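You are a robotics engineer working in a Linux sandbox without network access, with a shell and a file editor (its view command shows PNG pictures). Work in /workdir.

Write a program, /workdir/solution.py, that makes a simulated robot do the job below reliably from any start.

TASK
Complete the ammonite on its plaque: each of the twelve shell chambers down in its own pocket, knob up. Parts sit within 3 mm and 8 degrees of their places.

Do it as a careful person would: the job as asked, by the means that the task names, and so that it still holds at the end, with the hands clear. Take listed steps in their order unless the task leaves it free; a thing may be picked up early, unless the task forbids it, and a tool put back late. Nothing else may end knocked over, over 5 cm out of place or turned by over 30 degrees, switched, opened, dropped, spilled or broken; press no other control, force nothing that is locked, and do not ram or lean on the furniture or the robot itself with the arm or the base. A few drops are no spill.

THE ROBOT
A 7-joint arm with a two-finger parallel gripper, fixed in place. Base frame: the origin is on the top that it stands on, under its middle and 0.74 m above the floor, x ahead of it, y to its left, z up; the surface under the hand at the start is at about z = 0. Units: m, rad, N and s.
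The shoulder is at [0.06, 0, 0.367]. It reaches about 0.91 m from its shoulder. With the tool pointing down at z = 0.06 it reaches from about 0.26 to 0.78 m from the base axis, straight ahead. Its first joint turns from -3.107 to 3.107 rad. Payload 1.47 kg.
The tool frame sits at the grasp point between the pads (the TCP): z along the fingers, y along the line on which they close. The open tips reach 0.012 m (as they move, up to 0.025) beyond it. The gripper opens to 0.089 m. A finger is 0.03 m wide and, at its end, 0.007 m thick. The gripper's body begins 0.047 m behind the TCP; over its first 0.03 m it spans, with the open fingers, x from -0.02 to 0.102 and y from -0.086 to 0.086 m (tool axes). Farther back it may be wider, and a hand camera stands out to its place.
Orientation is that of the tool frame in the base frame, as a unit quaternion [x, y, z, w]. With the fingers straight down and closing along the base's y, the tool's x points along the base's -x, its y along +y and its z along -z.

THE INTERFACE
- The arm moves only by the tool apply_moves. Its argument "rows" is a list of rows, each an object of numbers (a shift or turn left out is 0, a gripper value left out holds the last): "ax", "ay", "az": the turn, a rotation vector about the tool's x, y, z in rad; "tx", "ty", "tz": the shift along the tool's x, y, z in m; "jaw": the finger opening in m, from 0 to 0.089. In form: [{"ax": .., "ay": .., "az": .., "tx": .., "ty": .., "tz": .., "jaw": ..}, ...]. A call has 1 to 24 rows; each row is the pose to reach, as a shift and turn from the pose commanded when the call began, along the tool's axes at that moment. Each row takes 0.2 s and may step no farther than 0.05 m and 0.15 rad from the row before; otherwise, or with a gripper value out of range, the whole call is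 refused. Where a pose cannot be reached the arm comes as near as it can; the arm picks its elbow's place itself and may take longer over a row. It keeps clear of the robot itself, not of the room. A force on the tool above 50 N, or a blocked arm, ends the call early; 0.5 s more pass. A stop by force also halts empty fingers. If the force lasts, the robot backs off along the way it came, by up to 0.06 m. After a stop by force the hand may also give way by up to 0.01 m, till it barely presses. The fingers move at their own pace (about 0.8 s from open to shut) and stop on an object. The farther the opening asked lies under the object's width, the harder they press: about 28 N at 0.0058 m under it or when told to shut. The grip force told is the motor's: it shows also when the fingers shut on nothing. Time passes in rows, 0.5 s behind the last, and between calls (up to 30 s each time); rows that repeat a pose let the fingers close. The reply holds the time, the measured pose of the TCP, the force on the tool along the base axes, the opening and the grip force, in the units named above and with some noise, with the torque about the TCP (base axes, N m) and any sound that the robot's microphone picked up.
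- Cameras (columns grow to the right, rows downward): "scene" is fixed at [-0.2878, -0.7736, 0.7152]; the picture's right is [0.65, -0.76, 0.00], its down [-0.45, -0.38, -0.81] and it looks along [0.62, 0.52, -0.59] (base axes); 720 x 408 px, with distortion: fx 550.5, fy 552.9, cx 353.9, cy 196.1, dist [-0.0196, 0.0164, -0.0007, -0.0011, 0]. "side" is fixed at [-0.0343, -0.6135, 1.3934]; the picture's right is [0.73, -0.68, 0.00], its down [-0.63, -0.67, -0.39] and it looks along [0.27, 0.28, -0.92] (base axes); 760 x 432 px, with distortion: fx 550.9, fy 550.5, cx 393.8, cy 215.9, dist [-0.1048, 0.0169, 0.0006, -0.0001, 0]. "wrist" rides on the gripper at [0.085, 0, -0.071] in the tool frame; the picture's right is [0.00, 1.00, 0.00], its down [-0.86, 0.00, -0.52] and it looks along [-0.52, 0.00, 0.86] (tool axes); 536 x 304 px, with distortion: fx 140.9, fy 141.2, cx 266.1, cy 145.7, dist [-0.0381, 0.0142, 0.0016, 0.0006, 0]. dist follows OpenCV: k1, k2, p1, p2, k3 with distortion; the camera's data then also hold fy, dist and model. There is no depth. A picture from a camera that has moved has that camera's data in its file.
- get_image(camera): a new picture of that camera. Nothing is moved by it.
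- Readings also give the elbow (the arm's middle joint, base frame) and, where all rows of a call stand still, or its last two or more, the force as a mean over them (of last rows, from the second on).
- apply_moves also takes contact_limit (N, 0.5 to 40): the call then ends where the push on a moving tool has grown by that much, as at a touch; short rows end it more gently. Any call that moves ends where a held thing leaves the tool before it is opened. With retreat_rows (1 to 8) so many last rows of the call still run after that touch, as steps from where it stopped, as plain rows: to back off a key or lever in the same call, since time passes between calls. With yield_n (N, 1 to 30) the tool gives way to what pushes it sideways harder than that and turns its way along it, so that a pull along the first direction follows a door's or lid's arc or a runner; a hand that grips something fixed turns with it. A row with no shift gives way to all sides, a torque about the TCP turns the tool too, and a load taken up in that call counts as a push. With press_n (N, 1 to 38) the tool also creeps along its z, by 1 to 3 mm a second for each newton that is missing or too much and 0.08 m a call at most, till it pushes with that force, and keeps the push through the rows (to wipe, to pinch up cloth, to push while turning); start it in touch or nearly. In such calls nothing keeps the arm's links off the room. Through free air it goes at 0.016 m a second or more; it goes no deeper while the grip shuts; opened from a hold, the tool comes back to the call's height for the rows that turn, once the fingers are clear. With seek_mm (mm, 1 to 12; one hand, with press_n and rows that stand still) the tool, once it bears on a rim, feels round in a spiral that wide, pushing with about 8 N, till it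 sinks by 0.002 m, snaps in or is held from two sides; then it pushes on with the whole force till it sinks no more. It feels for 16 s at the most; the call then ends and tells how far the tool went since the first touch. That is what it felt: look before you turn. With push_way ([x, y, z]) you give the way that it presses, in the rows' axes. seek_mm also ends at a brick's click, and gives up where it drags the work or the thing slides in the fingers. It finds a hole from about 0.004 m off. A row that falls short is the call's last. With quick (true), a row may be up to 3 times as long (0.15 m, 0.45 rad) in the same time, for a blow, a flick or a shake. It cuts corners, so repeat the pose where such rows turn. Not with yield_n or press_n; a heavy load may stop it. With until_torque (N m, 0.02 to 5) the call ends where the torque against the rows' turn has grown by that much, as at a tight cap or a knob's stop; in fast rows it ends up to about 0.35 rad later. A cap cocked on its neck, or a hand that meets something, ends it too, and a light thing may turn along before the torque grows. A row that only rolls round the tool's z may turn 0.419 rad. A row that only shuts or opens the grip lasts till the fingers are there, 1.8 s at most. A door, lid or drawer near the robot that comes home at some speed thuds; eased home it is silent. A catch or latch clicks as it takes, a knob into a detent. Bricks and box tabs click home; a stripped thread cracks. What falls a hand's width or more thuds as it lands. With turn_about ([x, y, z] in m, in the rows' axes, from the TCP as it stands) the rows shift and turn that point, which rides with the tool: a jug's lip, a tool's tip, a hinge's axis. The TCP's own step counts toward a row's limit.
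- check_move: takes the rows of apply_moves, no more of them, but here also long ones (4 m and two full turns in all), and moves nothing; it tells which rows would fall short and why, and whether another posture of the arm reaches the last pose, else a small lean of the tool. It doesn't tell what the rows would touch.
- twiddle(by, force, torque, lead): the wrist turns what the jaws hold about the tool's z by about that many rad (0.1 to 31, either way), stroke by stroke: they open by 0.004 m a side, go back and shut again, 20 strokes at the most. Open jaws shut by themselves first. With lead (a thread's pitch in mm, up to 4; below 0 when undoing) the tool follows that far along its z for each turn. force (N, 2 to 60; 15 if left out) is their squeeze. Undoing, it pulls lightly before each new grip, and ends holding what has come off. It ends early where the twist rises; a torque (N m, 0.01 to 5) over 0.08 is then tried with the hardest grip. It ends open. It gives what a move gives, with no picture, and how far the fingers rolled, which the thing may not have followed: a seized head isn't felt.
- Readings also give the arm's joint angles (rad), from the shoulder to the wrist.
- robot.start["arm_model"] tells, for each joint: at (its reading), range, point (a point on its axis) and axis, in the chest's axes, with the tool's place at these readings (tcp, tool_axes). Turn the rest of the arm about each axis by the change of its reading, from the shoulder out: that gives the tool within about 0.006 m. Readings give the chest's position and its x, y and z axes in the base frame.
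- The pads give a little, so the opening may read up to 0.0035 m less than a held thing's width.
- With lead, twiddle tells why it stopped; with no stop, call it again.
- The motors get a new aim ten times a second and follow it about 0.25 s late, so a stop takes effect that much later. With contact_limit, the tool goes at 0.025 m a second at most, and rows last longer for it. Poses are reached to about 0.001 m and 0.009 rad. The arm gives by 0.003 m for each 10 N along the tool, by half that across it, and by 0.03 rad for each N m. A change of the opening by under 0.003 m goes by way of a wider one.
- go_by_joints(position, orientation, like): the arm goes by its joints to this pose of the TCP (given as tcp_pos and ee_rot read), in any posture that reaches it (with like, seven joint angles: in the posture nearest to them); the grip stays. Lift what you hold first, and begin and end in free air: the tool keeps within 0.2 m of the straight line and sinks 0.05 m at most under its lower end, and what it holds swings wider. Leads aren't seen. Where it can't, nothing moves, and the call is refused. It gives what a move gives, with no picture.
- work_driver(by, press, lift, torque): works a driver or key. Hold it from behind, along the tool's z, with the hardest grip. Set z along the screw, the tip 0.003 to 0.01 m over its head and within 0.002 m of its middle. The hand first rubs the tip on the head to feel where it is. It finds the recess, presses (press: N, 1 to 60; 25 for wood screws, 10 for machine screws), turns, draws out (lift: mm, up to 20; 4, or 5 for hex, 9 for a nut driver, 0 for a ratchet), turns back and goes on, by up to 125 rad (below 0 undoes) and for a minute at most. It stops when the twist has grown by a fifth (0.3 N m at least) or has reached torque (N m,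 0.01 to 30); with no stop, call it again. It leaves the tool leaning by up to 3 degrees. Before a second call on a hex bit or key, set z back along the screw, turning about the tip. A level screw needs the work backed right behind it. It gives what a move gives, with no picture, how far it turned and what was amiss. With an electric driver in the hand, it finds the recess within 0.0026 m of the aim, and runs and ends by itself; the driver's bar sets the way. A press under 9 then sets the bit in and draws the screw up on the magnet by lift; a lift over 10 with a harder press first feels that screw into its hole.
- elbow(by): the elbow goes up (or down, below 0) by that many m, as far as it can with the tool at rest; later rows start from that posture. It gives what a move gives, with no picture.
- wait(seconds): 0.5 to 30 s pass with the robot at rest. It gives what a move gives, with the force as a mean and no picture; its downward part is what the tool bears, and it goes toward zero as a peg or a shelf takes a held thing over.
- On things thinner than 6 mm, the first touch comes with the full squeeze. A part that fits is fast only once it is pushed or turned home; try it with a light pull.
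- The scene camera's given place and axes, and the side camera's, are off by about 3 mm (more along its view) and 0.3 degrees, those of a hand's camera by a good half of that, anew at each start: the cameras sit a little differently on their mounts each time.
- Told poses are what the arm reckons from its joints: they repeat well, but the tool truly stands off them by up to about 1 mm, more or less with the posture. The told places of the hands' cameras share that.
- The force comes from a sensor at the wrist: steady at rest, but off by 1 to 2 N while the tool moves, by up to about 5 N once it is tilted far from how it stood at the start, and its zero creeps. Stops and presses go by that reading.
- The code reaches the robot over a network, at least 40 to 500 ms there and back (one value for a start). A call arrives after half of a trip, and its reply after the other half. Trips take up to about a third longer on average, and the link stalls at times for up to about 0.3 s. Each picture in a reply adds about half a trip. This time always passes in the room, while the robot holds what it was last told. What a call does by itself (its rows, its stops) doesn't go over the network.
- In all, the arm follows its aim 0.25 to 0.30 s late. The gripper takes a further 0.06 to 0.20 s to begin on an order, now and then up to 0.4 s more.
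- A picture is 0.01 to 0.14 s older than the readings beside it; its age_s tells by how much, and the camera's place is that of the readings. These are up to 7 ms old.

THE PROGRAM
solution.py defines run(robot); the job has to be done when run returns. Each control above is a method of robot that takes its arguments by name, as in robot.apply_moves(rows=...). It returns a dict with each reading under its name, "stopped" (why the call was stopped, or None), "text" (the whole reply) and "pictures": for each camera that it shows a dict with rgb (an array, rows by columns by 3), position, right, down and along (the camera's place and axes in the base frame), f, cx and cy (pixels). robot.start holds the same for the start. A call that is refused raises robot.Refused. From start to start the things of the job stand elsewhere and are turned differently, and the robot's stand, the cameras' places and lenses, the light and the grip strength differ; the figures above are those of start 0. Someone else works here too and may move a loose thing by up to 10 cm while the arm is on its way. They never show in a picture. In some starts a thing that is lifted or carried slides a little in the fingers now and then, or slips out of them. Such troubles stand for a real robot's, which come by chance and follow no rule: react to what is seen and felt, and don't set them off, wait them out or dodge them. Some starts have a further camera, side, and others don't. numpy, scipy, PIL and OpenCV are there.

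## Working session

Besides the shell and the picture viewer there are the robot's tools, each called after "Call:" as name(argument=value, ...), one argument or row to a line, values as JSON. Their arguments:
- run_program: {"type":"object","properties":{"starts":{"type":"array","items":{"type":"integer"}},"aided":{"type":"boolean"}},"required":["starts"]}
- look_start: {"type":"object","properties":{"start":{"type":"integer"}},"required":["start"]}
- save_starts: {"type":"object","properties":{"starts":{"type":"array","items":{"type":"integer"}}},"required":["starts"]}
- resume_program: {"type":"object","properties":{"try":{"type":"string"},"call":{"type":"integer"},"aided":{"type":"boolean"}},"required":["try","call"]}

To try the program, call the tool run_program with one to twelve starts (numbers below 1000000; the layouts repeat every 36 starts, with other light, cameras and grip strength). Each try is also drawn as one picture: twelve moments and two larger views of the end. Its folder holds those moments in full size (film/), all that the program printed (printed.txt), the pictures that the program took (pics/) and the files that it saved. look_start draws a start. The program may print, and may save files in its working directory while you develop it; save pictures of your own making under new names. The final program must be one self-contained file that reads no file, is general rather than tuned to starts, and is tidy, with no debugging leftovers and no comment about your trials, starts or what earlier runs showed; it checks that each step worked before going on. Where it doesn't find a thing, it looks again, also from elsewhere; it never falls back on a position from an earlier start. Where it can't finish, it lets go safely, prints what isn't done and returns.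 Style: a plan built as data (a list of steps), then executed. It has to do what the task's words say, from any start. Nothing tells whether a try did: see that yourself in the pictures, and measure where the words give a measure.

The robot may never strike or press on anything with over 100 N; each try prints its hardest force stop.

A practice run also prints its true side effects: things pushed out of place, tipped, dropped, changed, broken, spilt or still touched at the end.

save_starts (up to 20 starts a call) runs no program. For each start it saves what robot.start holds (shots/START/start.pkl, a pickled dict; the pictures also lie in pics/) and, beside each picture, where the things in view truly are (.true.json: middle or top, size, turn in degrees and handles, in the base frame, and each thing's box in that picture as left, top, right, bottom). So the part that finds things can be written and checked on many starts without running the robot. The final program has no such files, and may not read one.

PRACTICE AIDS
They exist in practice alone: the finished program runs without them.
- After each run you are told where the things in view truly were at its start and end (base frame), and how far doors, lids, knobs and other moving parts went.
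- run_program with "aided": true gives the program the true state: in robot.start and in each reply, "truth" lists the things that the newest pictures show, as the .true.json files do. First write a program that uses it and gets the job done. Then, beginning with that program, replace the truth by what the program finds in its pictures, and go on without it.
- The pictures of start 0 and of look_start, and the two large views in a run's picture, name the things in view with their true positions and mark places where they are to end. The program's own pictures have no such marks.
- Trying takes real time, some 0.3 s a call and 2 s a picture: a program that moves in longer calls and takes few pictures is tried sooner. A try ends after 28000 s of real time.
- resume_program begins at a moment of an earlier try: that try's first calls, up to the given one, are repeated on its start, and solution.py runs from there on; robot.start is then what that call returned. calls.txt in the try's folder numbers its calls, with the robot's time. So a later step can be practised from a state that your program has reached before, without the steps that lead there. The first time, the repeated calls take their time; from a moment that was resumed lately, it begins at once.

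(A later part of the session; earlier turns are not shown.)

```bash
cd /workdir; cat src/f_spots.py src/g_search.py src/h_grips.py
```

```text
# ---------------------------------------------------------------- spotting loose things

TABLE_HALF, TABLE_CELL = (0.54, 0.36), 0.0025
SIGHT_HEIGHT = 0.018


def oddness(view, room, grid):
    """How unlike bare table or board each cell of a grid looks, and how well the view shows it."""
    pixels = view.project(grid)
    light = view.sample(pixels)
    eye = view.eye
    on_level = lambda frame, height: carry(inverse(frame), eye + (grid - eye) * (eye[2] - height) / (eye[2] - SIGHT_HEIGHT))
    board = [box_distance(on_level(room.board, height), *BOARD) for height in (0, BOARD_TOP)]
    slate = [box_distance(on_level(room.plaque, height), *SLATE) for height in (BOARD_TOP, SLATE_TOP)]
    grounds = [np.minimum(*board) > 0.006, (board[1] < -0.006) & (np.minimum(*slate) > 0.01), slate[1] < -0.006]
    border = ~np.any(grounds, axis=0)
    seen = view.shows(pixels, view.free(4)) & (on_level(room.board, SIGHT_HEIGHT)[..., 1] < BACK_WALL[0][1] - BACK_WALL[1][1] - 0.02)
    seen &= cv2.resize(np.uint8(behind_robot(view.eye, grid[::3, ::3])), seen.shape[::-1]) == 0
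    seen &= np.linalg.norm(on_level(room.plaque, RIM_TOP)[..., :2], axis=-1) > SHELL_RADIUS + 0.008

    colour = np.sqrt(cv2.GaussianBlur(light, (0, 0), 1) + 1e-4)
    strangeness = np.full(seen.shape, np.inf)
    for ground in grounds:
        if (ground & seen).sum() > 100:
            usual = np.median(colour[ground & seen], axis=0)
            off_hue = np.linalg.norm(np.cross(unit(colour / usual), np.ones(3) / 3 ** 0.5), axis=-1)
            strangeness = np.where(ground | border, np.minimum(strangeness, off_hue), strangeness)
    seen &= np.isfinite(strangeness)
    hue = cv2.morphologyEx(np.float32(np.where(seen, strangeness, 0)), cv2.MORPH_OPEN, np.ones((3, 3)))
    level = np.log(light.sum(-1) + 6 * DARK)
    detail = np.abs(cv2.GaussianBlur(level, (0, 0), 0.7) - cv2.GaussianBlur(level, (0, 0), 2))
    plain = cv2.erode(np.uint8(seen & ~border), np.ones((5, 5)))
    nearness = (eye[2] / np.linalg.norm(grid - eye, axis=-1)) ** 4
    return np.minimum(hue, 0.2) + 1.5 * np.minimum(detail, 0.15) * plain, seen * nearness * (0.3 + 0.7 * plain)


def spot_things(views, room):
    """Places where something seems to lie, the plainest first."""
    grid = floor_grid(room.board, TABLE_HALF, TABLE_CELL, SIGHT_HEIGHT)
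    odd, weight = np.array([oddness(view, room, grid) for view in views]).swapaxes(0, 1)
    blur = lambda image: cv2.GaussianBlur(np.float32(image), (0, 0), 3.5)
    total = weight.sum(0)
    trust = np.minimum(total / (blur(total) + 0.02), 1)
    fused = blur(trust * (odd * weight).sum(0) / (total + 0.03)) / (blur(trust) + 0.1)
    salience = cv2.GaussianBlur(cv2.morphologyEx(fused, cv2.MORPH_TOPHAT, disc(31)), (0, 0), 2)
    peaks = (salience == cv2.dilate(salience, disc(23))) & (salience > 0.035)
    places = grid[peaks][np.argsort(-salience[peaks])]
    for _ in range(3):
        for place in places:
            pull = salience ** 2 * (np.linalg.norm(grid - place, axis=-1) < 0.03)
            place[:] = np.tensordot(pull, grid, 2) / pull.sum()
    return places


# ---------------------------------------------------------------- telling which chamber lies how

SEARCH_CELL, SEARCH_HALF, SEARCH_SHIFT, BINS = 0.0015, 56, 16, 8
SEARCH_LEVELS = np.arange(0, 0.075, 0.003)
# Orange, cream, brown and yellow, each from glaring to rich, as log(red / green) and log(green / blue) against the pale.
PAINTS = np.array([[(1.15, 0.3), (1.6, 2.0)], [(-0.05, -0.3), (0.08, 0.3)], [(0.5, 0.05), (1.0, 0.75)], [(0.42, 1.1), (0.5, 2.4)]])


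def paint_likeness(light, pale):
    """How like each of the four paints some light is, along a new first axis."""
    hue = -np.diff(np.log(np.maximum(light / pale * pale[1], 0) + DARK / 4), axis=-1) * [1, 0.4]
    likeness = []
    for start, end in PAINTS * [1, 0.4]:
        share = np.clip((hue - start) @ (end - start) / np.sum((end - start) ** 2), 0, 1)
        likeness.append(np.exp(-0.5 * np.sum((hue - start - share[..., None] * (end - start)) ** 2, axis=-1) / 0.17 ** 2))
    return np.float32(likeness)


def paint_share(chamber, pose, views, pale):
    """How much of a chamber's body shows its paint."""
    shares = []
    for view in views:
        points = chamber.core[~chamber.behind_knob(chamber.core, carry(inverse(pose), view.eye))]
        pixels = view.project(carry(pose, points))
        pixels = pixels[view.shows(pixels, view.free())]
        if len(pixels):
            shares.append(paint_likeness(view.sample(pixels[None], cv2.blur(view.light, (2, 2))), pale)[chamber.index % 4].mean())
    return np.mean(shares) if shares else 0.0


def evidence(view, place, pale):
    """What a view bears out about a place, as [level, kind, row, column]: edges of each direction, then each paint."""
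    grid = floor_grid(pose_of(at_height(place, 0)), (SEARCH_HALF * SEARCH_CELL,) * 2, SEARCH_CELL, 0)
    free = view.free(3)
    volume = []
    for height in SEARCH_LEVELS:
        pixels = view.project(at_height(grid, height))
        light = view.sample(pixels)
        level = cv2.GaussianBlur(np.log(light + DARK), (0, 0), 0.6) @ COLOUR_AXES
        dy, dx = np.gradient(level - cv2.GaussianBlur(level, (0, 0), 3), axis=(0, 1))
        xx, yy, xy = (dx * dx).sum(-1), (dy * dy).sum(-1), (dx * dy).sum(-1)
        strength = (xx + yy) / (xx + yy + (2.5 * view.grain(level[..., 0])) ** 2)
        across = np.arctan2(2 * xy, xx - yy) - 2 * np.pi * np.arange(BINS)[:, None, None] / BINS
        support = np.r_[strength * np.cos(across), paint_likeness(cv2.blur(light, (3, 3)), pale)]
        support = np.where(view.shows(pixels, free), support, 0.15)
        volume.append([cv2.GaussianBlur(np.float32(layer), (0, 0), 0.7) for layer in support])
    return np.array(volume)


def attitudes(chamber, tilts):
    """Turns in which a chamber may lie: tilted by the given angles or, for None, fallen on a side."""
    if tilts is None:
        hull = ConvexHull(chamber.corners).equations[:, :3]
        ups = -hull[np.abs(hull[:, 2]) < 0.9]
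        ups = ups[~np.triu(ups @ ups.T > np.cos(0.2), 1).any(0)]
    else:
        ways = [heading(np.linspace(0, 2 * np.pi, 1 + int(22 * np.sin(tilt)), endpoint=False)) for tilt in tilts]
        ups = np.concatenate([np.cos(tilt) * UP + np.sin(tilt) * way for tilt, way in zip(tilts, ways)])
    leans = Rotation.from_rotvec(unit(np.cross(ups, UP)) * np.arccos(ups[:, 2:])).as_matrix()
    yaws = np.linspace(0, 2 * np.pi, int(max(chamber.radius, 0.022) * 2 * np.pi / 0.004), endpoint=False)
    return (Rotation.from_rotvec(yaws[:, None] * UP).as_matrix()[:, None] @ leans).reshape(-1, 3, 3)


def likely_poses(chamber, turns, floors, place, views, volumes):
    """The few poses near a place, on one of some floors, that the views bear out best, each with its merit."""
    centre = turns @ [0, 0, THICKNESS * 0.7]
    sunk = (chamber.corners @ turns[:, 2].T).min(0)
    poses = np.concatenate([stack_of(at_height(place - centre, 0) + (floor - sunk)[:, None] * UP, turns) for floor in floors])
    core = carry(poses, chamber.core[::4])
    side = 2 * SEARCH_SHIFT + 1
    totals, counts = np.zeros((len(poses), side, side), np.float32), np.zeros(len(poses))
    for view, volume in zip(views, volumes):
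        points, tangents, seen = chamber.edges(np.einsum("nij,ni->nj", poses[:, :3, :3], view.eye - poses[:, :3, 3]))
        points, tangents = carry(poses, points), tangents @ poses[:, :3, :3].transpose(0, 2, 1)
        across = np.cross(tangents, view.eye - points)
        kinds = np.round(np.arctan2(across[..., 1], across[..., 0]) * BINS / np.pi).astype(int) % BINS
        kinds = np.c_[kinds, np.full(core.shape[:2], BINS + chamber.index % 4)]
        points, seen = np.concatenate([points, core], axis=1), np.c_[seen, np.ones(core.shape[:2], bool)]
        levels = np.clip(np.round(points[..., 2] / SEARCH_LEVELS[1]), 0, len(SEARCH_LEVELS) - 1).astype(int)
        cells = np.round((points[..., :2] - place[:2]) / SEARCH_CELL).astype(int) + SEARCH_HALF - SEARCH_SHIFT
        cells = np.clip(cells, 0, 2 * (SEARCH_HALF - SEARCH_SHIFT))
        windows = np.lib.stride_tricks.sliding_window_view(volume, (side, side), axis=(2, 3))
        for number, mask in enumerate(seen):
            totals[number] += windows[levels[number, mask], kinds[number, mask], *cells[number, mask].T[::-1]].sum(0)
        counts += seen.sum(1)
    best = totals.reshape(len(poses), -1).argmax(1)
    merits = totals.max((1, 2)) / (counts + 20)
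    poses[:, :2, 3] += (np.c_[best % side, best // side] - SEARCH_SHIFT) * SEARCH_CELL
    chosen = []
    for number in np.argsort(-merits)[:200]:
        if len(chosen) < 6 and all(np.linalg.norm(difference(poses[number], other)[3:]) > 0.4 for _, other in chosen):
            chosen.append((merits[number], poses[number]))
    return chosen


@dataclass
class Sighting:
    merit: float
    index: int
    fit: Fit


def rest_gap(room, index, pose):
    """How far a chamber hovers over its support; on the shell, with its pockets and knobs, there is no telling."""
    return 0.0 if room.over_shell(pose[:3, 3]) else room.headroom(carry(pose, CHAMBERS[index].skin)).min()


def sighting(room, index, pose, views, reaches=(4, 3, 3, 2, 2, 1.5, 1.5)):
    """Fits a chamber to some views from a rough pose and rates the match."""
    fit = fit_pose(CHAMBERS[index], pose, views, [0.004] * 3 + [0.2] * 3, reaches)
    paint = min(paint_share(CHAMBERS[index], fit.pose, views, room.pale) / 0.6, 1)
    afloat = max(abs(rest_gap(room, index, fit.pose)) - 0.003, 0)
    return Sighting(fit.score * (0.6 + 0.4 * paint) - min(20 * afloat, 0.15), index, fit)


def beyond_doubt(found):
    """Whether the best of some sightings is good and well ahead of all that would be handled differently."""
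    if not found:
        return False
    best = found[0]
    axes = slice(0, 3) if tilt_of(best.fit.pose) < 0.1 else slice(2, 3)
    rivals = [one.merit for one in found if one.index != best.index
              or np.abs(one.fit.pose - best.fit.pose)[:3, axes].max() > 0.25
              or np.linalg.norm((one.fit.pose - best.fit.pose)[:3, 3]) > 0.005]
    return best.merit > max(rivals + [0.45]) + 0.1


def resting(room, index, pose):
    """A fitted pose, corrected so that the chamber rests on what lies under it; and whether it lies flat."""
    ground = room.ground(pose[:3, 3])
    if tilt_of(pose) < 0.1 and abs(pose[2, 3] - ground) < 0.004 and ground < SLATE_TOP:
        middle = carry(pose, [0, 0, THICKNESS])
        return pose_of(at_height(middle, ground), yaw_of(pose) * UP), True
    return raised(pose, np.clip(-rest_gap(room, index, pose), -0.001, 0.002)), False


def recognise(room, views, place, indices):
    """Sightings of some chambers at a place, the best first."""
    volumes = [evidence(view, place, room.pale) for view in views]
    near = slice(SEARCH_HALF - 24, SEARCH_HALF + 25)
    paints = np.mean([volume[4:14:3, BINS:, near, near] for volume in volumes], axis=0)
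    paints = [max(cv2.blur(layer, (5, 5)).max() for layer in layers) for layers in paints.swapaxes(0, 1)]
    floors = np.unique(room.ground(place + 0.03 * heading(np.arange(8) * np.pi / 4)))
    floors = np.r_[floors, POCKET_FLOOR + 0.002, RIM_TOP + 0.005] if RIM_TOP in floors else floors
    found = []
    for tilts in ((0,), (0.23, 0.48), None):
        guesses = [(merit, index, pose) for index in indices if paints[index % 4] > 0.4 for merit, pose in
                   likely_poses(CHAMBERS[index], attitudes(CHAMBERS[index], tilts), floors, place, views, volumes)]
        found += [sighting(room, index, pose, views) for _, index, pose in sorted(guesses, key=lambda guess: -guess[0])[:10]]
        found.sort(key=lambda one: -one.merit)
        if beyond_doubt(found) and found[0].merit > 0.7:
            break
    return found


# ---------------------------------------------------------------- choosing how to hold a chamber

READY, LOOSENED = 0.03, 0.018                 # openings on the way to a knob and after letting it go
TIP = tip_reach(2 * KNOB_RADIUS)
KNOB_MIDDLE = np.array([0, 0, (THICKNESS + KNOB_TOP) / 2])
SLANTS = np.radians([0, 15, -15, 30, -30, 45, 60, *range(75, 116, 5), *range(-115, -74, 5)])
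STEEPEST = 1.08                               # the most that the hand can lean near the table


def tool_turns(spins, slants):
    """Turns of a tool that points down, spun about the vertical and slanted so that the camera's side rises."""
    return (Rotation.from_rotvec(np.outer(spins, UP)).as_matrix() @ POINTING_DOWN
            @ Rotation.from_rotvec(np.outer(slants, [0, 1, 0])).as_matrix())


def slant_of(held):
    return np.arctan2(held[..., 0, 2], -held[..., 2, 2])


def load_of(chamber, held):
    """A held chamber as balls in the tool's frame."""
    return np.c_[carry(held, chamber.corners), np.zeros(len(chamber.corners))]


def backed_off(room, tools, balls):
    """A stack of tool poses, drawn back along the fingers till some balls clear all things."""
    lowest = (carry(tools, balls[:, :3])[..., 2] - balls[:, 3]).min(1)
    distance = np.maximum(room.top + 0.004 - lowest, 0.03) / -tools[:, 2, 2]
    return stack_of(tools[:, :3, 3] - distance[:, None] * tools[:, :3, 2], tools[:, :3, :3])


def knob_grips(room, index):
    """The ways to take a loose chamber by its knob: a stack of its poses in the tool's frame, and the cost of each."""
    chamber, pose = CHAMBERS[index], room.loose[index]
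    options = np.array(list(itertools.product(np.radians(np.arange(0, 360, 10)), SLANTS, np.arange(-8, 9) * 0.002)))
    options = options[(pose[:3, :3] @ tool_turns(*options.T[:2]))[:, 2, 2] < -0.62]
    spins, slants, offsets = options.T
    turns = tool_turns(spins, slants)

    # The fingers go in till they nearly touch the chamber's face or the ground.
    extent = chamber.outline @ heading(spins)[:, :2].T
    face = np.linspace(extent.min(0), extent.max(0), 60).T[..., None] * heading(spins)[:, None]
    face = (face + THICKNESS * UP - KNOB_MIDDLE) @ turns
    under = np.abs(face[..., 0] + offsets[:, None]) < FINGER_HALF_WIDTH + 0.002
    depths = np.where(under, TIP + 0.002 - face[..., 2], TIP - 0.012).max(1)
    tools = pose @ stack_of(KNOB_MIDDLE - np.einsum("nij,nj->ni", turns, np.c_[offsets, 0 * depths, depths]), turns)
    lack = np.maximum(0.002 - room.headroom(carry(tools, hand_balls(READY)[:, :3])).min(1), 0)
    tools[:, :3, 3] += (lack / tools[:, 2, 2])[:, None] * tools[:, :3, 2]

    helds = inverse(tools) @ pose
    axis = carry(helds, np.outer(np.arange(THICKNESS, KNOB_TOP, 0.001), UP))
    length = 0.001 * ((np.abs(axis[..., 0]) < FINGER_HALF_WIDTH - 0.0015) & (axis[..., 2] < TIP - 0.0015)).sum(1)
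    good = (length > 0.0055) & within_reach(tools)
    tools, helds, length, offsets, slants = (part[good] for part in (tools, helds, length, offsets, slants))
    if not len(tools):
        return helds, length
    hovers = backed_off(room, tools, hand_balls(READY))
    gap = np.min([room.clearance(poses, hand_balls(READY), but=index) for poses in (tools, (tools + hovers) / 2, hovers)], axis=0)
    lean = np.arccos(np.clip(-tools[:, 2, 2], -1, 1))
    costs = (150 * np.maximum(0.014 - length, 0) + 1.5 * lean + 0.5 * np.abs(np.sin(slants)) * (np.abs(slants) < 1)
             + 40 * np.abs(offsets - 0.008) * (slants == 0) + 3 * (slants < -1) + awkwardness(tools, gap))
    good = (gap > 0.0005) & within_reach(hovers)
    return helds[good], costs[good]


def awkwardness(tools, gaps):
    """A cost for tool poses with little room about them or with a joint near its end."""
    return 150 * np.maximum(0.006 - gaps, 0) + np.maximum(np.abs(polar(tools)[:, 5] - np.pi) - 2.2, 0) + 0.5 * cramping(tools) ** 2


def pocket_costs(room, index, helds):
    """What each way to hold a chamber costs at its pocket; infinite where it won't do."""
    tools = room.seat(index) @ inverse(helds)
    gaps = room.clearance(tools, hand_balls(LOOSENED), but=index)
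    good = (gaps > 0.001) & within_reach(tools) & within_reach(raised(tools, 0.04)) & (np.abs(slant_of(helds)) < 0.3)
    rims = carry(helds, at_height(CHAMBERS[index].rim, THICKNESS))
    shown = ((rims[..., 0] > FINGER_HALF_WIDTH) | (np.abs(rims[..., 1]) > 0.016)).mean(1)
    return np.where(good, awkwardness(tools, gaps) + 2 * (1 - shown), np.inf)


def resting_places(room, index, held):
    """Tool poses that set a held chamber down on a free part of the board, as upright as can be; the handiest first."""
    chamber, slant = CHAMBERS[index], slant_of(held)
    spots = carry(room.board, at_height(list(itertools.product((-0.32, -0.26, -0.2, 0.2, 0.26, 0.32), np.linspace(-0.09, 0.11, 5))), 0))
    room_about = np.min([np.minimum(box_distance(carry(inverse(room.plaque), spots), *SLATE) - chamber.radius + 0.02, 0.05)] + [
        np.linalg.norm((spots - pose[:3, 3])[:, :2], axis=1) - CHAMBERS[other].radius - chamber.radius
        for other, pose in room.loose.items() if other != index], axis=0)
    spot, spin = np.array(list(itertools.product(np.flatnonzero(room_about > 0.008), range(0, 360, 15)))).reshape(-1, 2).T
    lean = min(slant, STEEPEST) if slant > -1 else slant + tilt_of(room.loose[index])
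    tools = stack_of(spots[spot], tool_turns(np.radians(spin), np.full(len(spot), lean)))
    corners = carry(tools @ held, chamber.corners)
    tools[:, :2, 3] -= corners[..., :2].mean(1) - spots[spot, :2]
    tools[:, 2, 3] += BOARD_TOP - corners[..., 2].min(1)
    gaps = room.clearance(tools, hand_balls(READY), but=index)
    radius = np.linalg.norm(spots[spot] - FIRST_AXIS, axis=1)
    good = (gaps > 0.0005) & within_reach(tools) & within_reach(raised(tools, 0.05)) & (radius > 0.26)
    costs = awkwardness(tools, gaps) + 30 * (0.05 - room_about[spot]) + 3 * np.abs(radius - 0.42) + np.abs(polar(tools)[:, 3])
    return tools[good][np.argsort(costs[good])]


def varied(poses, count):
    """The numbers of up to count poses of a stack, in its order, leaving out those much like an earlier one."""
    numbers = []
    for number, pose in enumerate(poses):
        unlike = np.abs(poses[numbers] - pose).reshape(-1, 16).max(1, initial=0) > 0.22
        unlike |= np.linalg.norm(poses[numbers, :3, 3] - pose[:3, 3], axis=-1) > 0.08
        if unlike.all():
            numbers.append(number)
        if len(numbers) == count:
            break
    return numbers


def centred(held):
    """A chamber's pose in the tool's frame, once the pads have brought its knob between them."""
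    axis = held[:3, 2]
    turn = pose_of(turn=np.cross(axis, unit(axis * [1, 0, 1])))[:3, :3] @ held[:3, :3]
    return pose_of(carry(held, KNOB_MIDDLE) * [1, 0, 1] - turn @ KNOB_MIDDLE, turn)
```

```bash
cd /workdir; cat src/i_job.py; cat dev/data.py
```

```text
# ---------------------------------------------------------------- the job

STATIONS = ((-0.11, 0.13), (-0.33, 0.13), (-0.33, -0.14), (-0.11, -0.17), (0.11, -0.17), (0.33, -0.15), (0.33, 0.13), (0.11, 0.13))
TOUCH = 4.0                                   # newtons at which a careful move ends
ATTEMPTS = 10
# Heights over the pocket's floor on the way in, closest where the chamber meets the rim.
WAY_IN = np.r_[np.linspace(0.0105, 0.006, 7), np.linspace(0.0047, -0.003, 7)]
# Shifts along x and y and turns, in steps of a pocket's play, with which a chamber is offered to its pocket.
OFFERS = (((0, 0, 0), (1, 0, 0), (-1, 0, 0), (0, 1, 0), (0, -1, 0)),
          ((0, 0, 0), (0, 0, 1), (0, 0, -1), (1, 1, 0), (-1, -1, 0), (1, -1, 0), (-1, 1, 0)))


def trace(*words): pass


class Job:
    def __init__(self, robot):
        self.robot, self.arm, self.room = robot, Arm(robot), None
        self.surveys = []       # (target, view) of each wide look so far
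        self.hand = None        # (index, pose in the tool's frame) of the chamber taken last

    # ------------------------------------------------------------ finding things

    def find_plaque(self):
        arm = self.arm
        views = [arm.view_of(picture) if camera == "wrist" else View(picture)
                 for camera, picture in self.robot.start["pictures"].items()]
        for _ in range(4):
            likeness, plaque = max(map(spot_plaque, views), key=lambda match: match[0])
            if likeness > 0.4:
                self.room = Room(plaque)
                return self.measure_plaque()
            arm.line(nudged(arm.tool, np.r_[np.zeros(5), np.sign(np.pi - arm.stance()[5]) * 2.0]))
            views = [arm.look("scene"), arm.look()]
        raise Trouble("the plaque is not in sight")

    def measure_plaque(self):
        arm, room, views = self.arm, self.room, []
        for _ in range(7):
            view = arm.look_at(room, at_height(room.plaque[:3, 3], RIM_TOP), 0.15, (0.085,), views[-2:])
            if view is None:
                break
            views.append(view)
            if len(views) >= 3:
                likeness, rough = spot_plaque(view)
                plaque, mount, score = calibrate(rough if likeness > 0.4 else room.plaque, views[-3:], room.seated)
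                trace('plaque', likeness, score, plaque[:3, 3] * 1000, difference(mount, CAMERA_IN_TOOL) * 1000)
                if score > 0.65:
                    room.plaque, arm.mount, room.pale = plaque, mount, pale_colour(plaque, views[-3:])
                    if np.linalg.norm(plaque[:3, 3] - room.board[:3, 3]) < 0.025:
                        room.board = plaque
                    return
        raise Trouble("the plaque's pockets do not show clearly")

    def inspect(self, place):
        """Looks closely at a place, from more sides while in doubt; notes what lies there and returns its index."""
        room, views, found = self.room, [], []
        for ahead in (0.025, 0.07, 0.04, 0.02, 0.07):
            view = self.arm.look_at(room, at_height(place, SIGHT_HEIGHT + room.ground(place) / 2), 0.132, (ahead,), views)
            views += [view] if view else []
            if view and len(views) > 1:
                found = recognise(room, views[-4:], place, set(range(COUNT)) - room.seated)
                trace(' inspect', place[:2], len(views), [(one.index, round(one.merit, 2), round(np.degrees(tilt_of(one.fit.pose)))) for one in found[:3]])
                if not found or found[0].merit < 0.25 + 0.04 * len(views) or beyond_doubt(found):
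                    break
        best = max(found, key=lambda one: one.merit - 0.08 * (one.index in room.loose), default=None)
        if best is None or best.merit < 0.45:
            return None
        room.loose[best.index] = resting(room, best.index, best.fit.pose)[0]
        trace(' found', best.index, room.loose[best.index][:3, 3] * 1000, round(np.degrees(yaw_of(best.fit.pose))), round(np.degrees(tilt_of(best.fit.pose))))
        return best.index

    def survey(self, targets):
        """Wide views of some targets, each from a side that was not used for it lately."""
        first = len(self.surveys)
        for target in targets:
            earlier = [view for other, view in self.surveys if np.allclose(other, target)][-2:]
            view = self.arm.look_at(self.room, target, 0.22, (0.07,), earlier)
            self.surveys += [(target, view)] if view else []
        return [view for _, view in self.surveys[first:]]

    def visit(self, places, wanted):
        """Inspects places, the likeliest first, till some chambers are all known; says whether they are."""
        room, places, misses = self.room, list(places), 0
        while places and misses < 6 and not wanted <= set(room.loose):
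            likeliest = places[:max(len(wanted - set(room.loose)) - 3, 1)]
            place = places.pop(int(np.argmin([np.linalg.norm(place - self.arm.tool[:3, 3]) for place in likeliest])))
            if all(np.linalg.norm((place - pose[:3, 3])[:2]) > CHAMBERS[index].radius + 0.005 for index, pose in room.loose.items()):
                misses += self.inspect(place) is None
        return wanted <= set(room.loose)

    def search_about(self, wanted, middle):
        """Looks for some chambers within a hand's length of a place, on the shell too."""
        room, views = self.room, self.survey([at_height(middle, SIGHT_HEIGHT)] * 3)
        if not views:
            return False
        places = [place for place in spot_things(views, room) if np.linalg.norm((place - middle)[:2]) < 0.17]
        grid = floor_grid(pose_of(middle), (0.12, 0.12), 0.04, 0).reshape(-1, 3)
        found = [one for place in grid if room.over_shell(place) for one in recognise(room, views, place, wanted - set(room.loose))[:1]]
        found.sort(key=lambda one: -one.merit)
        trace(' about', np.array(places)[:4, :2].tolist() if places else None, [(round(one.merit, 2), one.fit.pose[:2, 3]) for one in found[:3]])
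        plain = [one.fit.pose[:3, 3] for one in found[:2] if one.merit > 0.55]
        return self.visit(plain + places + [one.fit.pose[:3, 3] for one in found[len(plain):3]], wanted)

    def search_table(self, wanted):
        """Looks for some chambers all over the table and the shell, from ever new sides."""
        room = self.room
        for _ in range(2):
            views = self.survey(carry(room.board, at_height(STATIONS, SIGHT_HEIGHT)))
            if views and self.visit(spot_things(views, room), wanted) or self.search_about(wanted, room.plaque[:3, 3]):
                return
        raise Trouble(f"chambers {sorted(index + 1 for index in wanted - set(room.loose))} are not to be found")

    def find_chambers(self):
        self.search_table(set(range(COUNT)))

    def find_again(self, index, near):
        self.room.loose.pop(index, None)
        if self.inspect(at_height(near, SIGHT_HEIGHT)) != index and not self.search_about({index}, near):
            self.search_table({index})

    def shows_seated(self, index, view):
        """Whether a view shows a chamber's knob standing where it does when the chamber is down in its pocket."""
        seat = self.room.seat(index)
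        fit = fit_pose(Knob(index), seat, [view], [0.001, 0.001, 0.0005, 0.001, 0.001, 0.001], (3, 2, 1.5, 1.5))
        trace(' knob', index, fit.scores, fit.counts, difference(fit.pose, seat)[:3] * 1000)
        return fit.counts[0] >= 8 and fit.score > 0.55 and np.linalg.norm(difference(fit.pose, seat)[:3]) < 0.002

    def confirm_seated(self, index, views):
        """Checks a chamber's seat in some views and, failing those, from up to three other sides."""
        if any(self.shows_seated(index, view) for view in views):
            return True
        views = []
        for ahead in (0.035, 0.02, 0.05):
            view = self.arm.look_at(self.room, at_height(self.room.seat(index)[:3, 3], RIM_TOP), 0.13, (ahead,), views)
            views += [view] if view else []
            if view and self.shows_seated(index, view):
                return True
        return False

    # ------------------------------------------------------------ handling a chamber

    def approach(self, index, tried):
        """Brings the open hand over a loose chamber: its planned pose in the hand, and whether that suits its pocket."""
        arm, room, pose = self.arm, self.room, self.room.loose[index]
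        arm.unwind(room)
        helds, costs = knob_grips(room, index)
        costs = costs + 0.1 * np.abs(polar(pose @ inverse(helds))[:, 5] - arm.stance()[5])
        costs = costs + sum(0.7 * np.exp(-np.square(helds - held).sum((1, 2))) for held in tried)
        at_pocket = pocket_costs(room, index, helds) if resting(room, index, pose)[1] else np.full(len(helds), np.inf)
        order = np.argsort(costs + np.minimum(at_pocket, 8))
        for number in order[varied(helds[order], 40)]:
            grip = pose @ inverse(helds[number])
            if at_pocket[number] < np.inf or len(resting_places(room, index, helds[number])):
                if arm.travel(room, backed_off(room, grip[None], hand_balls(READY))[0], READY, then=[grip]):
                    trace('GRIP', index, 'slant %.0f' % np.degrees(slant_of(helds[number])), helds[number][:3, 3] * 1000, 'cost %.2f %.2f' % (costs[number], at_pocket[number]), arm.stance())
                    return helds[number], at_pocket[number] < np.inf
        raise Trouble("the hand cannot get at its knob")

    def take(self, index, held):
        """From just over a chamber, makes sure that it is still there, grips its knob and lifts it; says whether."""
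        arm, room, chamber = self.arm, self.room, CHAMBERS[index]
        pose, flat = resting(room, index, room.loose[index])
        view = arm.look()
        doubt = [0.003, 0.003, 0.0002, 0.003, 0.003, 0.15] if flat else [0.001] * 3 + [0.03] * 3
        fit = fit_pose(chamber, pose, [view], doubt, (4, 3, 2, 2, 1.5, 1.5))
        paint = paint_share(chamber, fit.pose, [view], room.pale)
        trace(' before grip', fit.scores, fit.counts, round(paint, 2), difference(fit.pose, pose) * 1000)
        if fit.score < (0.22 if paint > 0.5 else 0.4) or np.linalg.norm(difference(fit.pose, pose)[:3]) > 0.005:
            return False
        hover, grip = arm.tool, fit.pose @ inverse(held)
        arm.line(grip @ pose_of([0, 0, -0.012]), step=0.005, then=[grip @ pose_of([0, 0, z]) for z in (-0.008, -0.005, -0.002, 0)],
                 contact_limit=TOUCH)
        if np.linalg.norm(difference(grip, arm.tool)[:3]) < 0.004:
            arm.set_jaw(0)
            trace(' gripped', arm.jaw, arm.reading['grip_force'], arm.reading['wrist_force'], difference(arm.tool, grip) * 1000)
            if KNOB_RADIUS < arm.jaw < 3 * KNOB_RADIUS:
                self.hand, arm.carrying = (index, centred(inverse(arm.tool) @ fit.pose)), True
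                arm.line(backed_off(room, arm.tool[None], self.load)[0], step=0.012)
                return True
            arm.set_jaw(READY)
        arm.line(hover)
        return False

    @property
    def load(self):
        return load_of(CHAMBERS[self.hand[0]], self.hand[1])

    def let_go(self, jaw):
        self.arm.set_jaw(jaw)
        self.arm.rise(self.room.top + 0.012)

    def put_aside(self):
        """Sets the held chamber down on the board, upright if the grip allows, or else where it came from."""
        arm, room, (index, held) = self.arm, self.room, self.hand
        places = resting_places(room, index, held)
        for tool in [*places[varied(places, 30)], room.loose[index] @ inverse(held)]:
            if arm.travel(room, raised(tool, room.top + 0.005 - carry(tool, self.load[:, :3])[:, 2].min()), load=self.load, then=[tool]):
                trace(' aside', arm.stance())
                arm.line(raised(tool, 0.012), step=0.005, then=[raised(tool, z) for z in np.linspace(0.011, -0.005, 13)], contact_limit=TOUCH)
                trace(' down', difference(arm.tool, tool) * 1000, arm.reading['wrist_force'])
                if difference(arm.tool, tool)[2] < 0.0095:
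                    room.loose[index] = arm.tool @ held
                    return self.let_go(READY)
                arm.rise(room.top + 0.005, self.load)
        raise Trouble("there is no place to put it down")

    def check_grip(self, view):
        """Measures anew how the chamber sits in the fingers; it may have slid."""
        (index, held), views = self.hand, [view.from_tool()]
        chamber = CHAMBERS[index]
        fit = fit_pose(chamber, held, views, [0.0006, 0.0004, 0.0003, 0.005, 0.01, 0.05], (3, 2, 2, 1.5, 1.5, 1.5))
        trace(' in hand', fit.scores, fit.counts, difference(fit.pose, held) * 1000)
        if fit.score < 0.6:
            pivot = pose_of(carry(held, KNOB_MIDDLE))
            slides = itertools.product((-0.004, 0, 0.004), (0, 0.004), (-0.2, 0, 0.2), (-0.2, 0, 0.2))
            guesses = [nudged(pivot, np.array([x, 0, z, 0, pitch, 0])) @ inverse(pivot) @ held @ pose_of(turn=spin * UP)
                       for x, z, pitch, spin in slides]
            slid = max((fit_pose(chamber, guess, views, [0.002, 0.0004, 0.001, 0.01, 0.06, 0.1], (3, 2, 1.5, 1.5))
                        for guess in guesses), key=lambda other: other.score)
            trace(' slid?', slid.scores, difference(slid.pose, held) * 1000)
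            fit = slid if slid.score > fit.score + 0.15 else fit
        self.hand = (index, fit.pose)

    def find_pocket(self, view):
        """The held chamber's seat as one view shows it; None if the plaque is not where it was."""
        room, mask = self.room, view.free().copy()
        for index, pose in [(self.hand[0], view.tool @ self.hand[1])] + [(index, room.seat(index)) for index in room.seated]:
            cv2.fillConvexPoly(mask, cv2.convexHull(view.project(carry(pose, CHAMBERS[index].corners)).astype(np.int32)), 0)
        fit = fit_pose(Shell(room.seated), room.plaque, [view], [0.002, 0.002, 0.001, 0.003, 0.003, 0.005],
                       (4, 3, 2, 1.5, 1.5), [cv2.erode(mask, disc(3))])
        seat = fit.pose @ CHAMBERS[self.hand[0]].seat
        trace(' pocket', fit.scores, fit.counts, difference(seat, room.seat(self.hand[0])) * 1000)
        return seat if fit.score > 0.35 else None

    def insert(self):
        """Carries the held chamber to its pocket and feels it in; says whether it got down to the pocket's floor."""
        arm, room, index = self.arm, self.room, self.hand[0]
        for offers in OFFERS:
            tool = room.seat(index) @ inverse(self.hand[1])
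            if not arm.travel(room, raised(tool, room.top + 0.004 - POCKET_FLOOR), load=self.load, then=[tool]):
                return False
            view = arm.look()
            self.check_grip(view)
            seat = self.find_pocket(view)
            if seat is None or pocket_costs(room, index, self.hand[1][None])[0] == np.inf:
                return False
            for x, y, turn in offers:
                shift = 0.0007 * np.r_[x * tool[:3, 0] + y * tool[:3, 1], 0, 0, turn / CHAMBERS[index].radius]
                aim = nudged(seat, shift) @ inverse(self.hand[1])
                arm.line(raised(aim, WAY_IN[0] + 0.001), step=0.005, then=[raised(aim, z) for z in WAY_IN], contact_limit=TOUCH)
                trace(' probe', (x, y, turn), difference(arm.tool, aim) * 1000, arm.reading['wrist_force'])
                if difference(arm.tool, aim)[2] < 0.002:
                    return True
            arm.rise(room.top + 0.004, self.load)
        return False

    def carry_home(self, index, tried):
        """One attempt to bring a loose chamber nearer to its seat; returns where it should be afterwards."""
        arm, room = self.arm, self.room
        held, direct = self.approach(index, tried)
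        tried.append(held)
        try:
            if not self.take(index, held):
                return room.loose[index]
            if direct and self.insert():
                self.let_go(LOOSENED)
                return room.seat(index)
            self.put_aside()
        except Slipped:
            trace('SLIPPED', arm.tool[:3, 3] * 1000)
            pose = arm.tool @ self.hand[1]
            arm.rise(room.top + 0.03)
            return pose
        if direct:
            self.measure_plaque()
        return room.loose[index]

    def set_chamber(self, index):
        arm, room, tried = self.arm, self.room, []
        while index not in room.seated:
            if len(tried) == ATTEMPTS:
                raise Trouble("it would not go in")
            if index not in room.loose:
                self.search_table({index})
            pose = self.carry_home(index, tried)
            room.loose.pop(index)
            at_seat = lambda pose: np.linalg.norm(difference(pose, room.seat(index))[:3]) < 0.003
            if not (at_seat(pose) and self.confirm_seated(index, [arm.look()])):
                self.find_again(index, pose[:3, 3])
                if not (at_seat(room.loose[index]) and self.confirm_seated(index, [])):
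                    continue
            room.loose.pop(index, None)
            room.seated.add(index)

    def check_shell(self):
        """Looks the shell over; a chamber that is not in its seat counts as loose again."""
        room, views = self.room, []
        for _ in range(2):
            view = self.arm.look_at(room, at_height(room.plaque[:3, 3], RIM_TOP), 0.16, (0.04,), views)
            views += [view] if view else []
        for index in sorted(room.seated):
            if not self.confirm_seated(index, views):
                room.seated.remove(index)
                self.find_again(index, room.seat(index)[:3, 3])

    def finish_up(self):
        """Goes back to the chambers that are still loose."""
        for index in sorted(set(range(COUNT)) - self.room.seated):
            self.attempt(f"set chamber {index + 1} after all", Job.set_chamber, index)

    def stand_back(self):
        radius, bearing, _, _, _, twist = self.arm.stance()
        self.arm.rise(self.room.top + 0.012)
        self.arm.stand_off(self.room, [radius, bearing, 0.22, 0, 0, twist])

    def free_hand(self):
        """Puts a held chamber aside or, failing that, down where the hand is."""
        arm = self.arm
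        with contextlib.suppress(Trouble, self.robot.Refused):
            self.put_aside()
        with contextlib.suppress(Trouble, self.robot.Refused):
            if arm.carrying:
                arm.line(raised(arm.tool, -arm.tool[2, 3]), step=0.003, contact_limit=TOUCH)
                self.room.loose.pop(self.hand[0], None)
                self.let_go(READY)

    def attempt(self, name, step, *arguments):
        """Does one step; if it fails, says why and leaves the hand empty."""
        try:
            step(self, *arguments)
        except (Trouble, self.robot.Refused) as trouble:
            print(f"Could not {name}: {trouble}.")
            if self.arm.carrying:
                self.free_hand()


PLAN = [
    ("find the plaque", Job.find_plaque),
    ("find the chambers", Job.find_chambers),
    *[(f"set chamber {index + 1}", Job.set_chamber, index) for index in range(COUNT)],
    ("check the shell", Job.check_shell),
    ("finish up", Job.finish_up),
    ("stand back", Job.stand_back),
]


def run(robot):
    job = Job(robot)
    for step in PLAN:
        job.attempt(*step)
        if job.room is None:
            break
    missing = [index + 1 for index in range(COUNT) if job.room is None or index not in job.room.seated]
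    print(f"Not done: chambers {missing} are not in their pockets." if missing else "All twelve chambers are in their pockets.")
from core import *
import pickle,time
from lib1 import SIZES
np.set_printoptions(linewidth=220,suppress=True,precision=2)
RUNS={0:'004_start0',3:'005_start3',20:'005_start20',28:'005_start28'}
def log(s): return pickle.load(open(f'../runs/{RUNS[s]}/log.pkl','rb'))
def wview(e,mount=CAMERA_IN_TOOL):
    R=camera_pose(e['pic'])[:3,:3]@CAMERA_IN_TOOL[:3,:3].T
    return View(e['pic'],pose_of(e['read']['tcp_pos'],R),e['read']['gripper_width'],mount)
def tplaque(L):
    for e in L:
        for t in e['truth'] or []:
            if t['name']=='ammonite plaque': return pose_of([*t['centre'][:2],0],np.radians(t['yaw'])*UP)
def tpieces(truth): return {SIZES.index(tuple(t['size'][:2])):t for t in truth if t['name']=='shell chamber'}
def tpose(k,t):
    c=CHAMBERS[k]; mid=(c.outline.max(0)+c.outline.min(0))/2
    P=pose_of(t['centre'],np.radians(t['yaw'])*UP)
    return P@pose_of([-mid[0],-mid[1],-KNOB_TOP/2])
import cv as _cv
def overlay(view,model,pose,size=70,zoom=4,found=None,gamma=0.45,centre=None):
    c=view.project((pose[:3,3]+0.012*pose[:3,2]) if centre is None else centre)
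    x0,y0=np.round(c-size/2).astype(int)
    M=np.array([[zoom,0,-zoom*x0+(zoom-1)/2],[0,zoom,-zoom*y0+(zoom-1)/2]],float)
    im=cv2.warpAffine(view.light,M,(size*zoom,size*zoom),flags=cv2.INTER_CUBIC)
    im=(255*np.clip(im/max(np.percentile(im,99.5),0.05),0,1)**gamma).astype('uint8').copy()
    if model is not None:
        p,_,ok=model.edges(carry(inverse(pose),[view.eye])); p=p[ok]; uv=view.project(carry(pose,p))
        for u in uv@M[:,:2].T+M[:,2]: cv2.circle(im,tuple(np.round(u).astype(int).tolist()),1,(0,255,0),-1)
    return im
def label(im,t):
    cv2.putText(im,t,(2,12),0,0.45,(0,0,0),3);cv2.putText(im,t,(2,12),0,0.45,(255,255,255),1); return im
def sheet(name,ims,n): _cv.save(name,_cv.tile(ims,n))
def setup(s):
    L=log(s); T=tplaque(L); V=[wview(e) for e in L if e['tag']=='plaque']
    p,m,sc=calibrate(T,V); return L,p,m
def rlog(name): return pickle.load(open(f'../runs/{name}/log.pkl','rb'))
def rpose(r): return pose_of(r['tcp_pos'],Rotation.from_quat(r['ee_rot']).as_matrix())
SETS=[3,4,7,8,10,19,23,25,28,31]
def dset(s): return pickle.load(open(f'/tmp/set{s}.pkl','rb'))
def show(light,g=0.45): return (255*np.clip(light/np.percentile(light,99),0,1)**g).astype('uint8')
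def rviews(L,mount=CAMERA_IN_TOOL):
    """hand views of a recorded run by call number"""
    out={};last=L[0][2]
    for i,(n,kw,r) in enumerate(L):
        if isinstance(r,str): continue
        if 'tcp_pos' in r: last=r
        if n=='get_image' and kw['camera']=='wrist':
            p=r['pictures']['wrist']
            out[i]=View(p,pose_of(last['tcp_pos'],camera_pose(p)[:3,:3]@CAMERA_IN_TOOL[:3,:3].T),last['gripper_width'],mount)
    return out
def rtruth(L,i):
    out={}
    for n,kw,r in L[:i+1]:
        if not isinstance(r,str) and r.get('truth'): out.update(tpieces(r['truth']))
    return out
def rroom(L):
    V=rviews(L); vs=list(V.values())[:3]
    p,m,sc=calibrate(spot_plaque(vs[-1])[1],vs); room=Room(p); room.pale=pale_colour(p,vs)
    return room,m,rviews(L,m)
def fk(m,q):
    T=np.eye(4)
    for a,p,ax,qq in zip(m['at'],m['point'],m['axis'],q):
        T=T@pose_of(p)@pose_of(turn=np.array(ax)*(qq-a))@pose_of(-np.array(p))
    return pose_of([0,0,0.3669])@T@pose_of(m['tcp'],np.array(m['tool_axes']).T)
```

```bash
cd /workdir; for s in 39 40 43 44 46 54 55 59 61 64; do echo "== $s"; cat runs/011_start$s/printed.txt | cut -c1-200 | head -20; tail -1 runs/011_start$s/trace.txt; tail -1 runs/011_start$s/calls.txt; done; du -sh runs/011*; df -h . | tail -1; ls /tmp/*.pkl
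```

```text
== 39
Could not set chamber 2: it would not go in.
Could not set chamber 2 after all: the hand cannot get at its knob.
Not done: chambers [2] are not in their pockets.
[1089] calls 1090 cpu 1400
1089 2734.1 s apply_moves
== 40
Could not set chamber 6: it would not go in.
Could not set chamber 7: it would not go in.
Could not set chamber 10: the hand cannot get at its knob.
Could not set chamber 7 after all: it would not go in.
Could not set chamber 10 after all: the hand cannot get at its knob.
Not done: chambers [7, 10] are not in their pockets.
[1429] calls 1430 cpu 1434
1429 3144.1 s go_by_joints
== 43
All twelve chambers are in their pockets.
[397] calls 398 cpu 94
397 644.1 s apply_moves
== 44
Could not set chamber 2: the hand cannot get at its knob.
Could not set chamber 2 after all: the hand cannot get at its knob.
Not done: chambers [2] are not in their pockets.
[312] calls 313 cpu 73
312 506.2 s apply_moves
== 46
Could not find the chambers: chambers [3] are not to be found.
Could not set chamber 2: it would not go in.
Could not set chamber 3: chambers [3] are not to be found.
Could not set chamber 1 after all: it would not go in.
Could not set chamber 3 after all: the hand cannot get at its knob.
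Not done: chambers [1, 3] are not in their pockets.
[2524] calls 2525 cpu 3436
2524 6127.4 s go_by_joints
== 54
Could not set chamber 1: it would not go in.
Could not set chamber 2: it would not go in.
All twelve chambers are in their pockets.
[925] calls 926 cpu 1062
925 2087.3 s apply_moves
== 55
All twelve chambers are in their pockets.
[812] calls 813 cpu 666
812 1558.7 s apply_moves
== 59
Could not set chamber 2: it would not go in.
Could not set chamber 11: the hand cannot get at its knob.
Could not set chamber 2 after all: it would not go in.
Could not set chamber 11 after all: the hand cannot get at its knob.
Not done: chambers [2, 11] are not in their pockets.
[1057] calls 1058 cpu 1777
1057 2852.2 s go_by_joints
== 61
Could not set chamber 1: the hand cannot get at its knob.
Could not set chamber 5: the hand cannot get at its knob.
Could not set chamber 12: the hand cannot get at its knob.
Could not set chamber 1 after all: the hand cannot get at its knob.
Could not set chamber 5 after all: the hand cannot get at its knob.
Could not set chamber 12 after all: the hand cannot get at its knob.
Not done: chambers [1, 5, 12] are not in their pockets.
[870] calls 871 cpu 269
870 1362.8 s go_by_joints
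== 64
REFUSED go_by_joints it found no way there; nothing moved
REFUSED go_by_joints it found no way there; nothing moved
Could not set chamber 2: the hand cannot get at its knob.
Could not set chamber 6: it would not go in.
Could not set chamber 2 after all: the hand cannot get at its knob.
Could not set chamber 6 after all: it would not go in.
Not done: chambers [2, 6] are not in their pockets.
[1695] calls 1696 cpu 2075
1693 4135.2 s apply_moves
175M	runs/011_start39
213M	runs/011_start40
67M	runs/011_start43
63M	runs/011_start44
436M	runs/011_start46
159M	runs/011_start54
130M	runs/011_start55
201M	runs/011_start59
101M	runs/011_start61
333M	runs/011_start64
/dev/vda        252G  4.6G   77G   6% /
/tmp/ims10.pkl
/tmp/ims19.pkl
/tmp/ims23.pkl
/tmp/ims25.pkl
/tmp/ims28.pkl
/tmp/ims3.pkl
/tmp/ims31.pkl
/tmp/ims4.pkl
/tmp/ims7.pkl
/tmp/ims8.pkl
/tmp/rec10.pkl
/tmp/rec19.pkl
/tmp/rec23.pkl
/tmp/rec25.pkl
/tmp/rec28.pkl
/tmp/rec3.pkl
/tmp/rec31.pkl
/tmp/rec4.pkl
/tmp/rec7.pkl
/tmp/rec8.pkl
/tmp/set10.pkl
/tmp/set19.pkl
/tmp/set23.pkl
/tmp/set25.pkl
/tmp/set28.pkl
/tmp/set3.pkl
/tmp/set31.pkl
/tmp/set4.pkl
/tmp/set7.pkl
/tmp/set8.pkl
```

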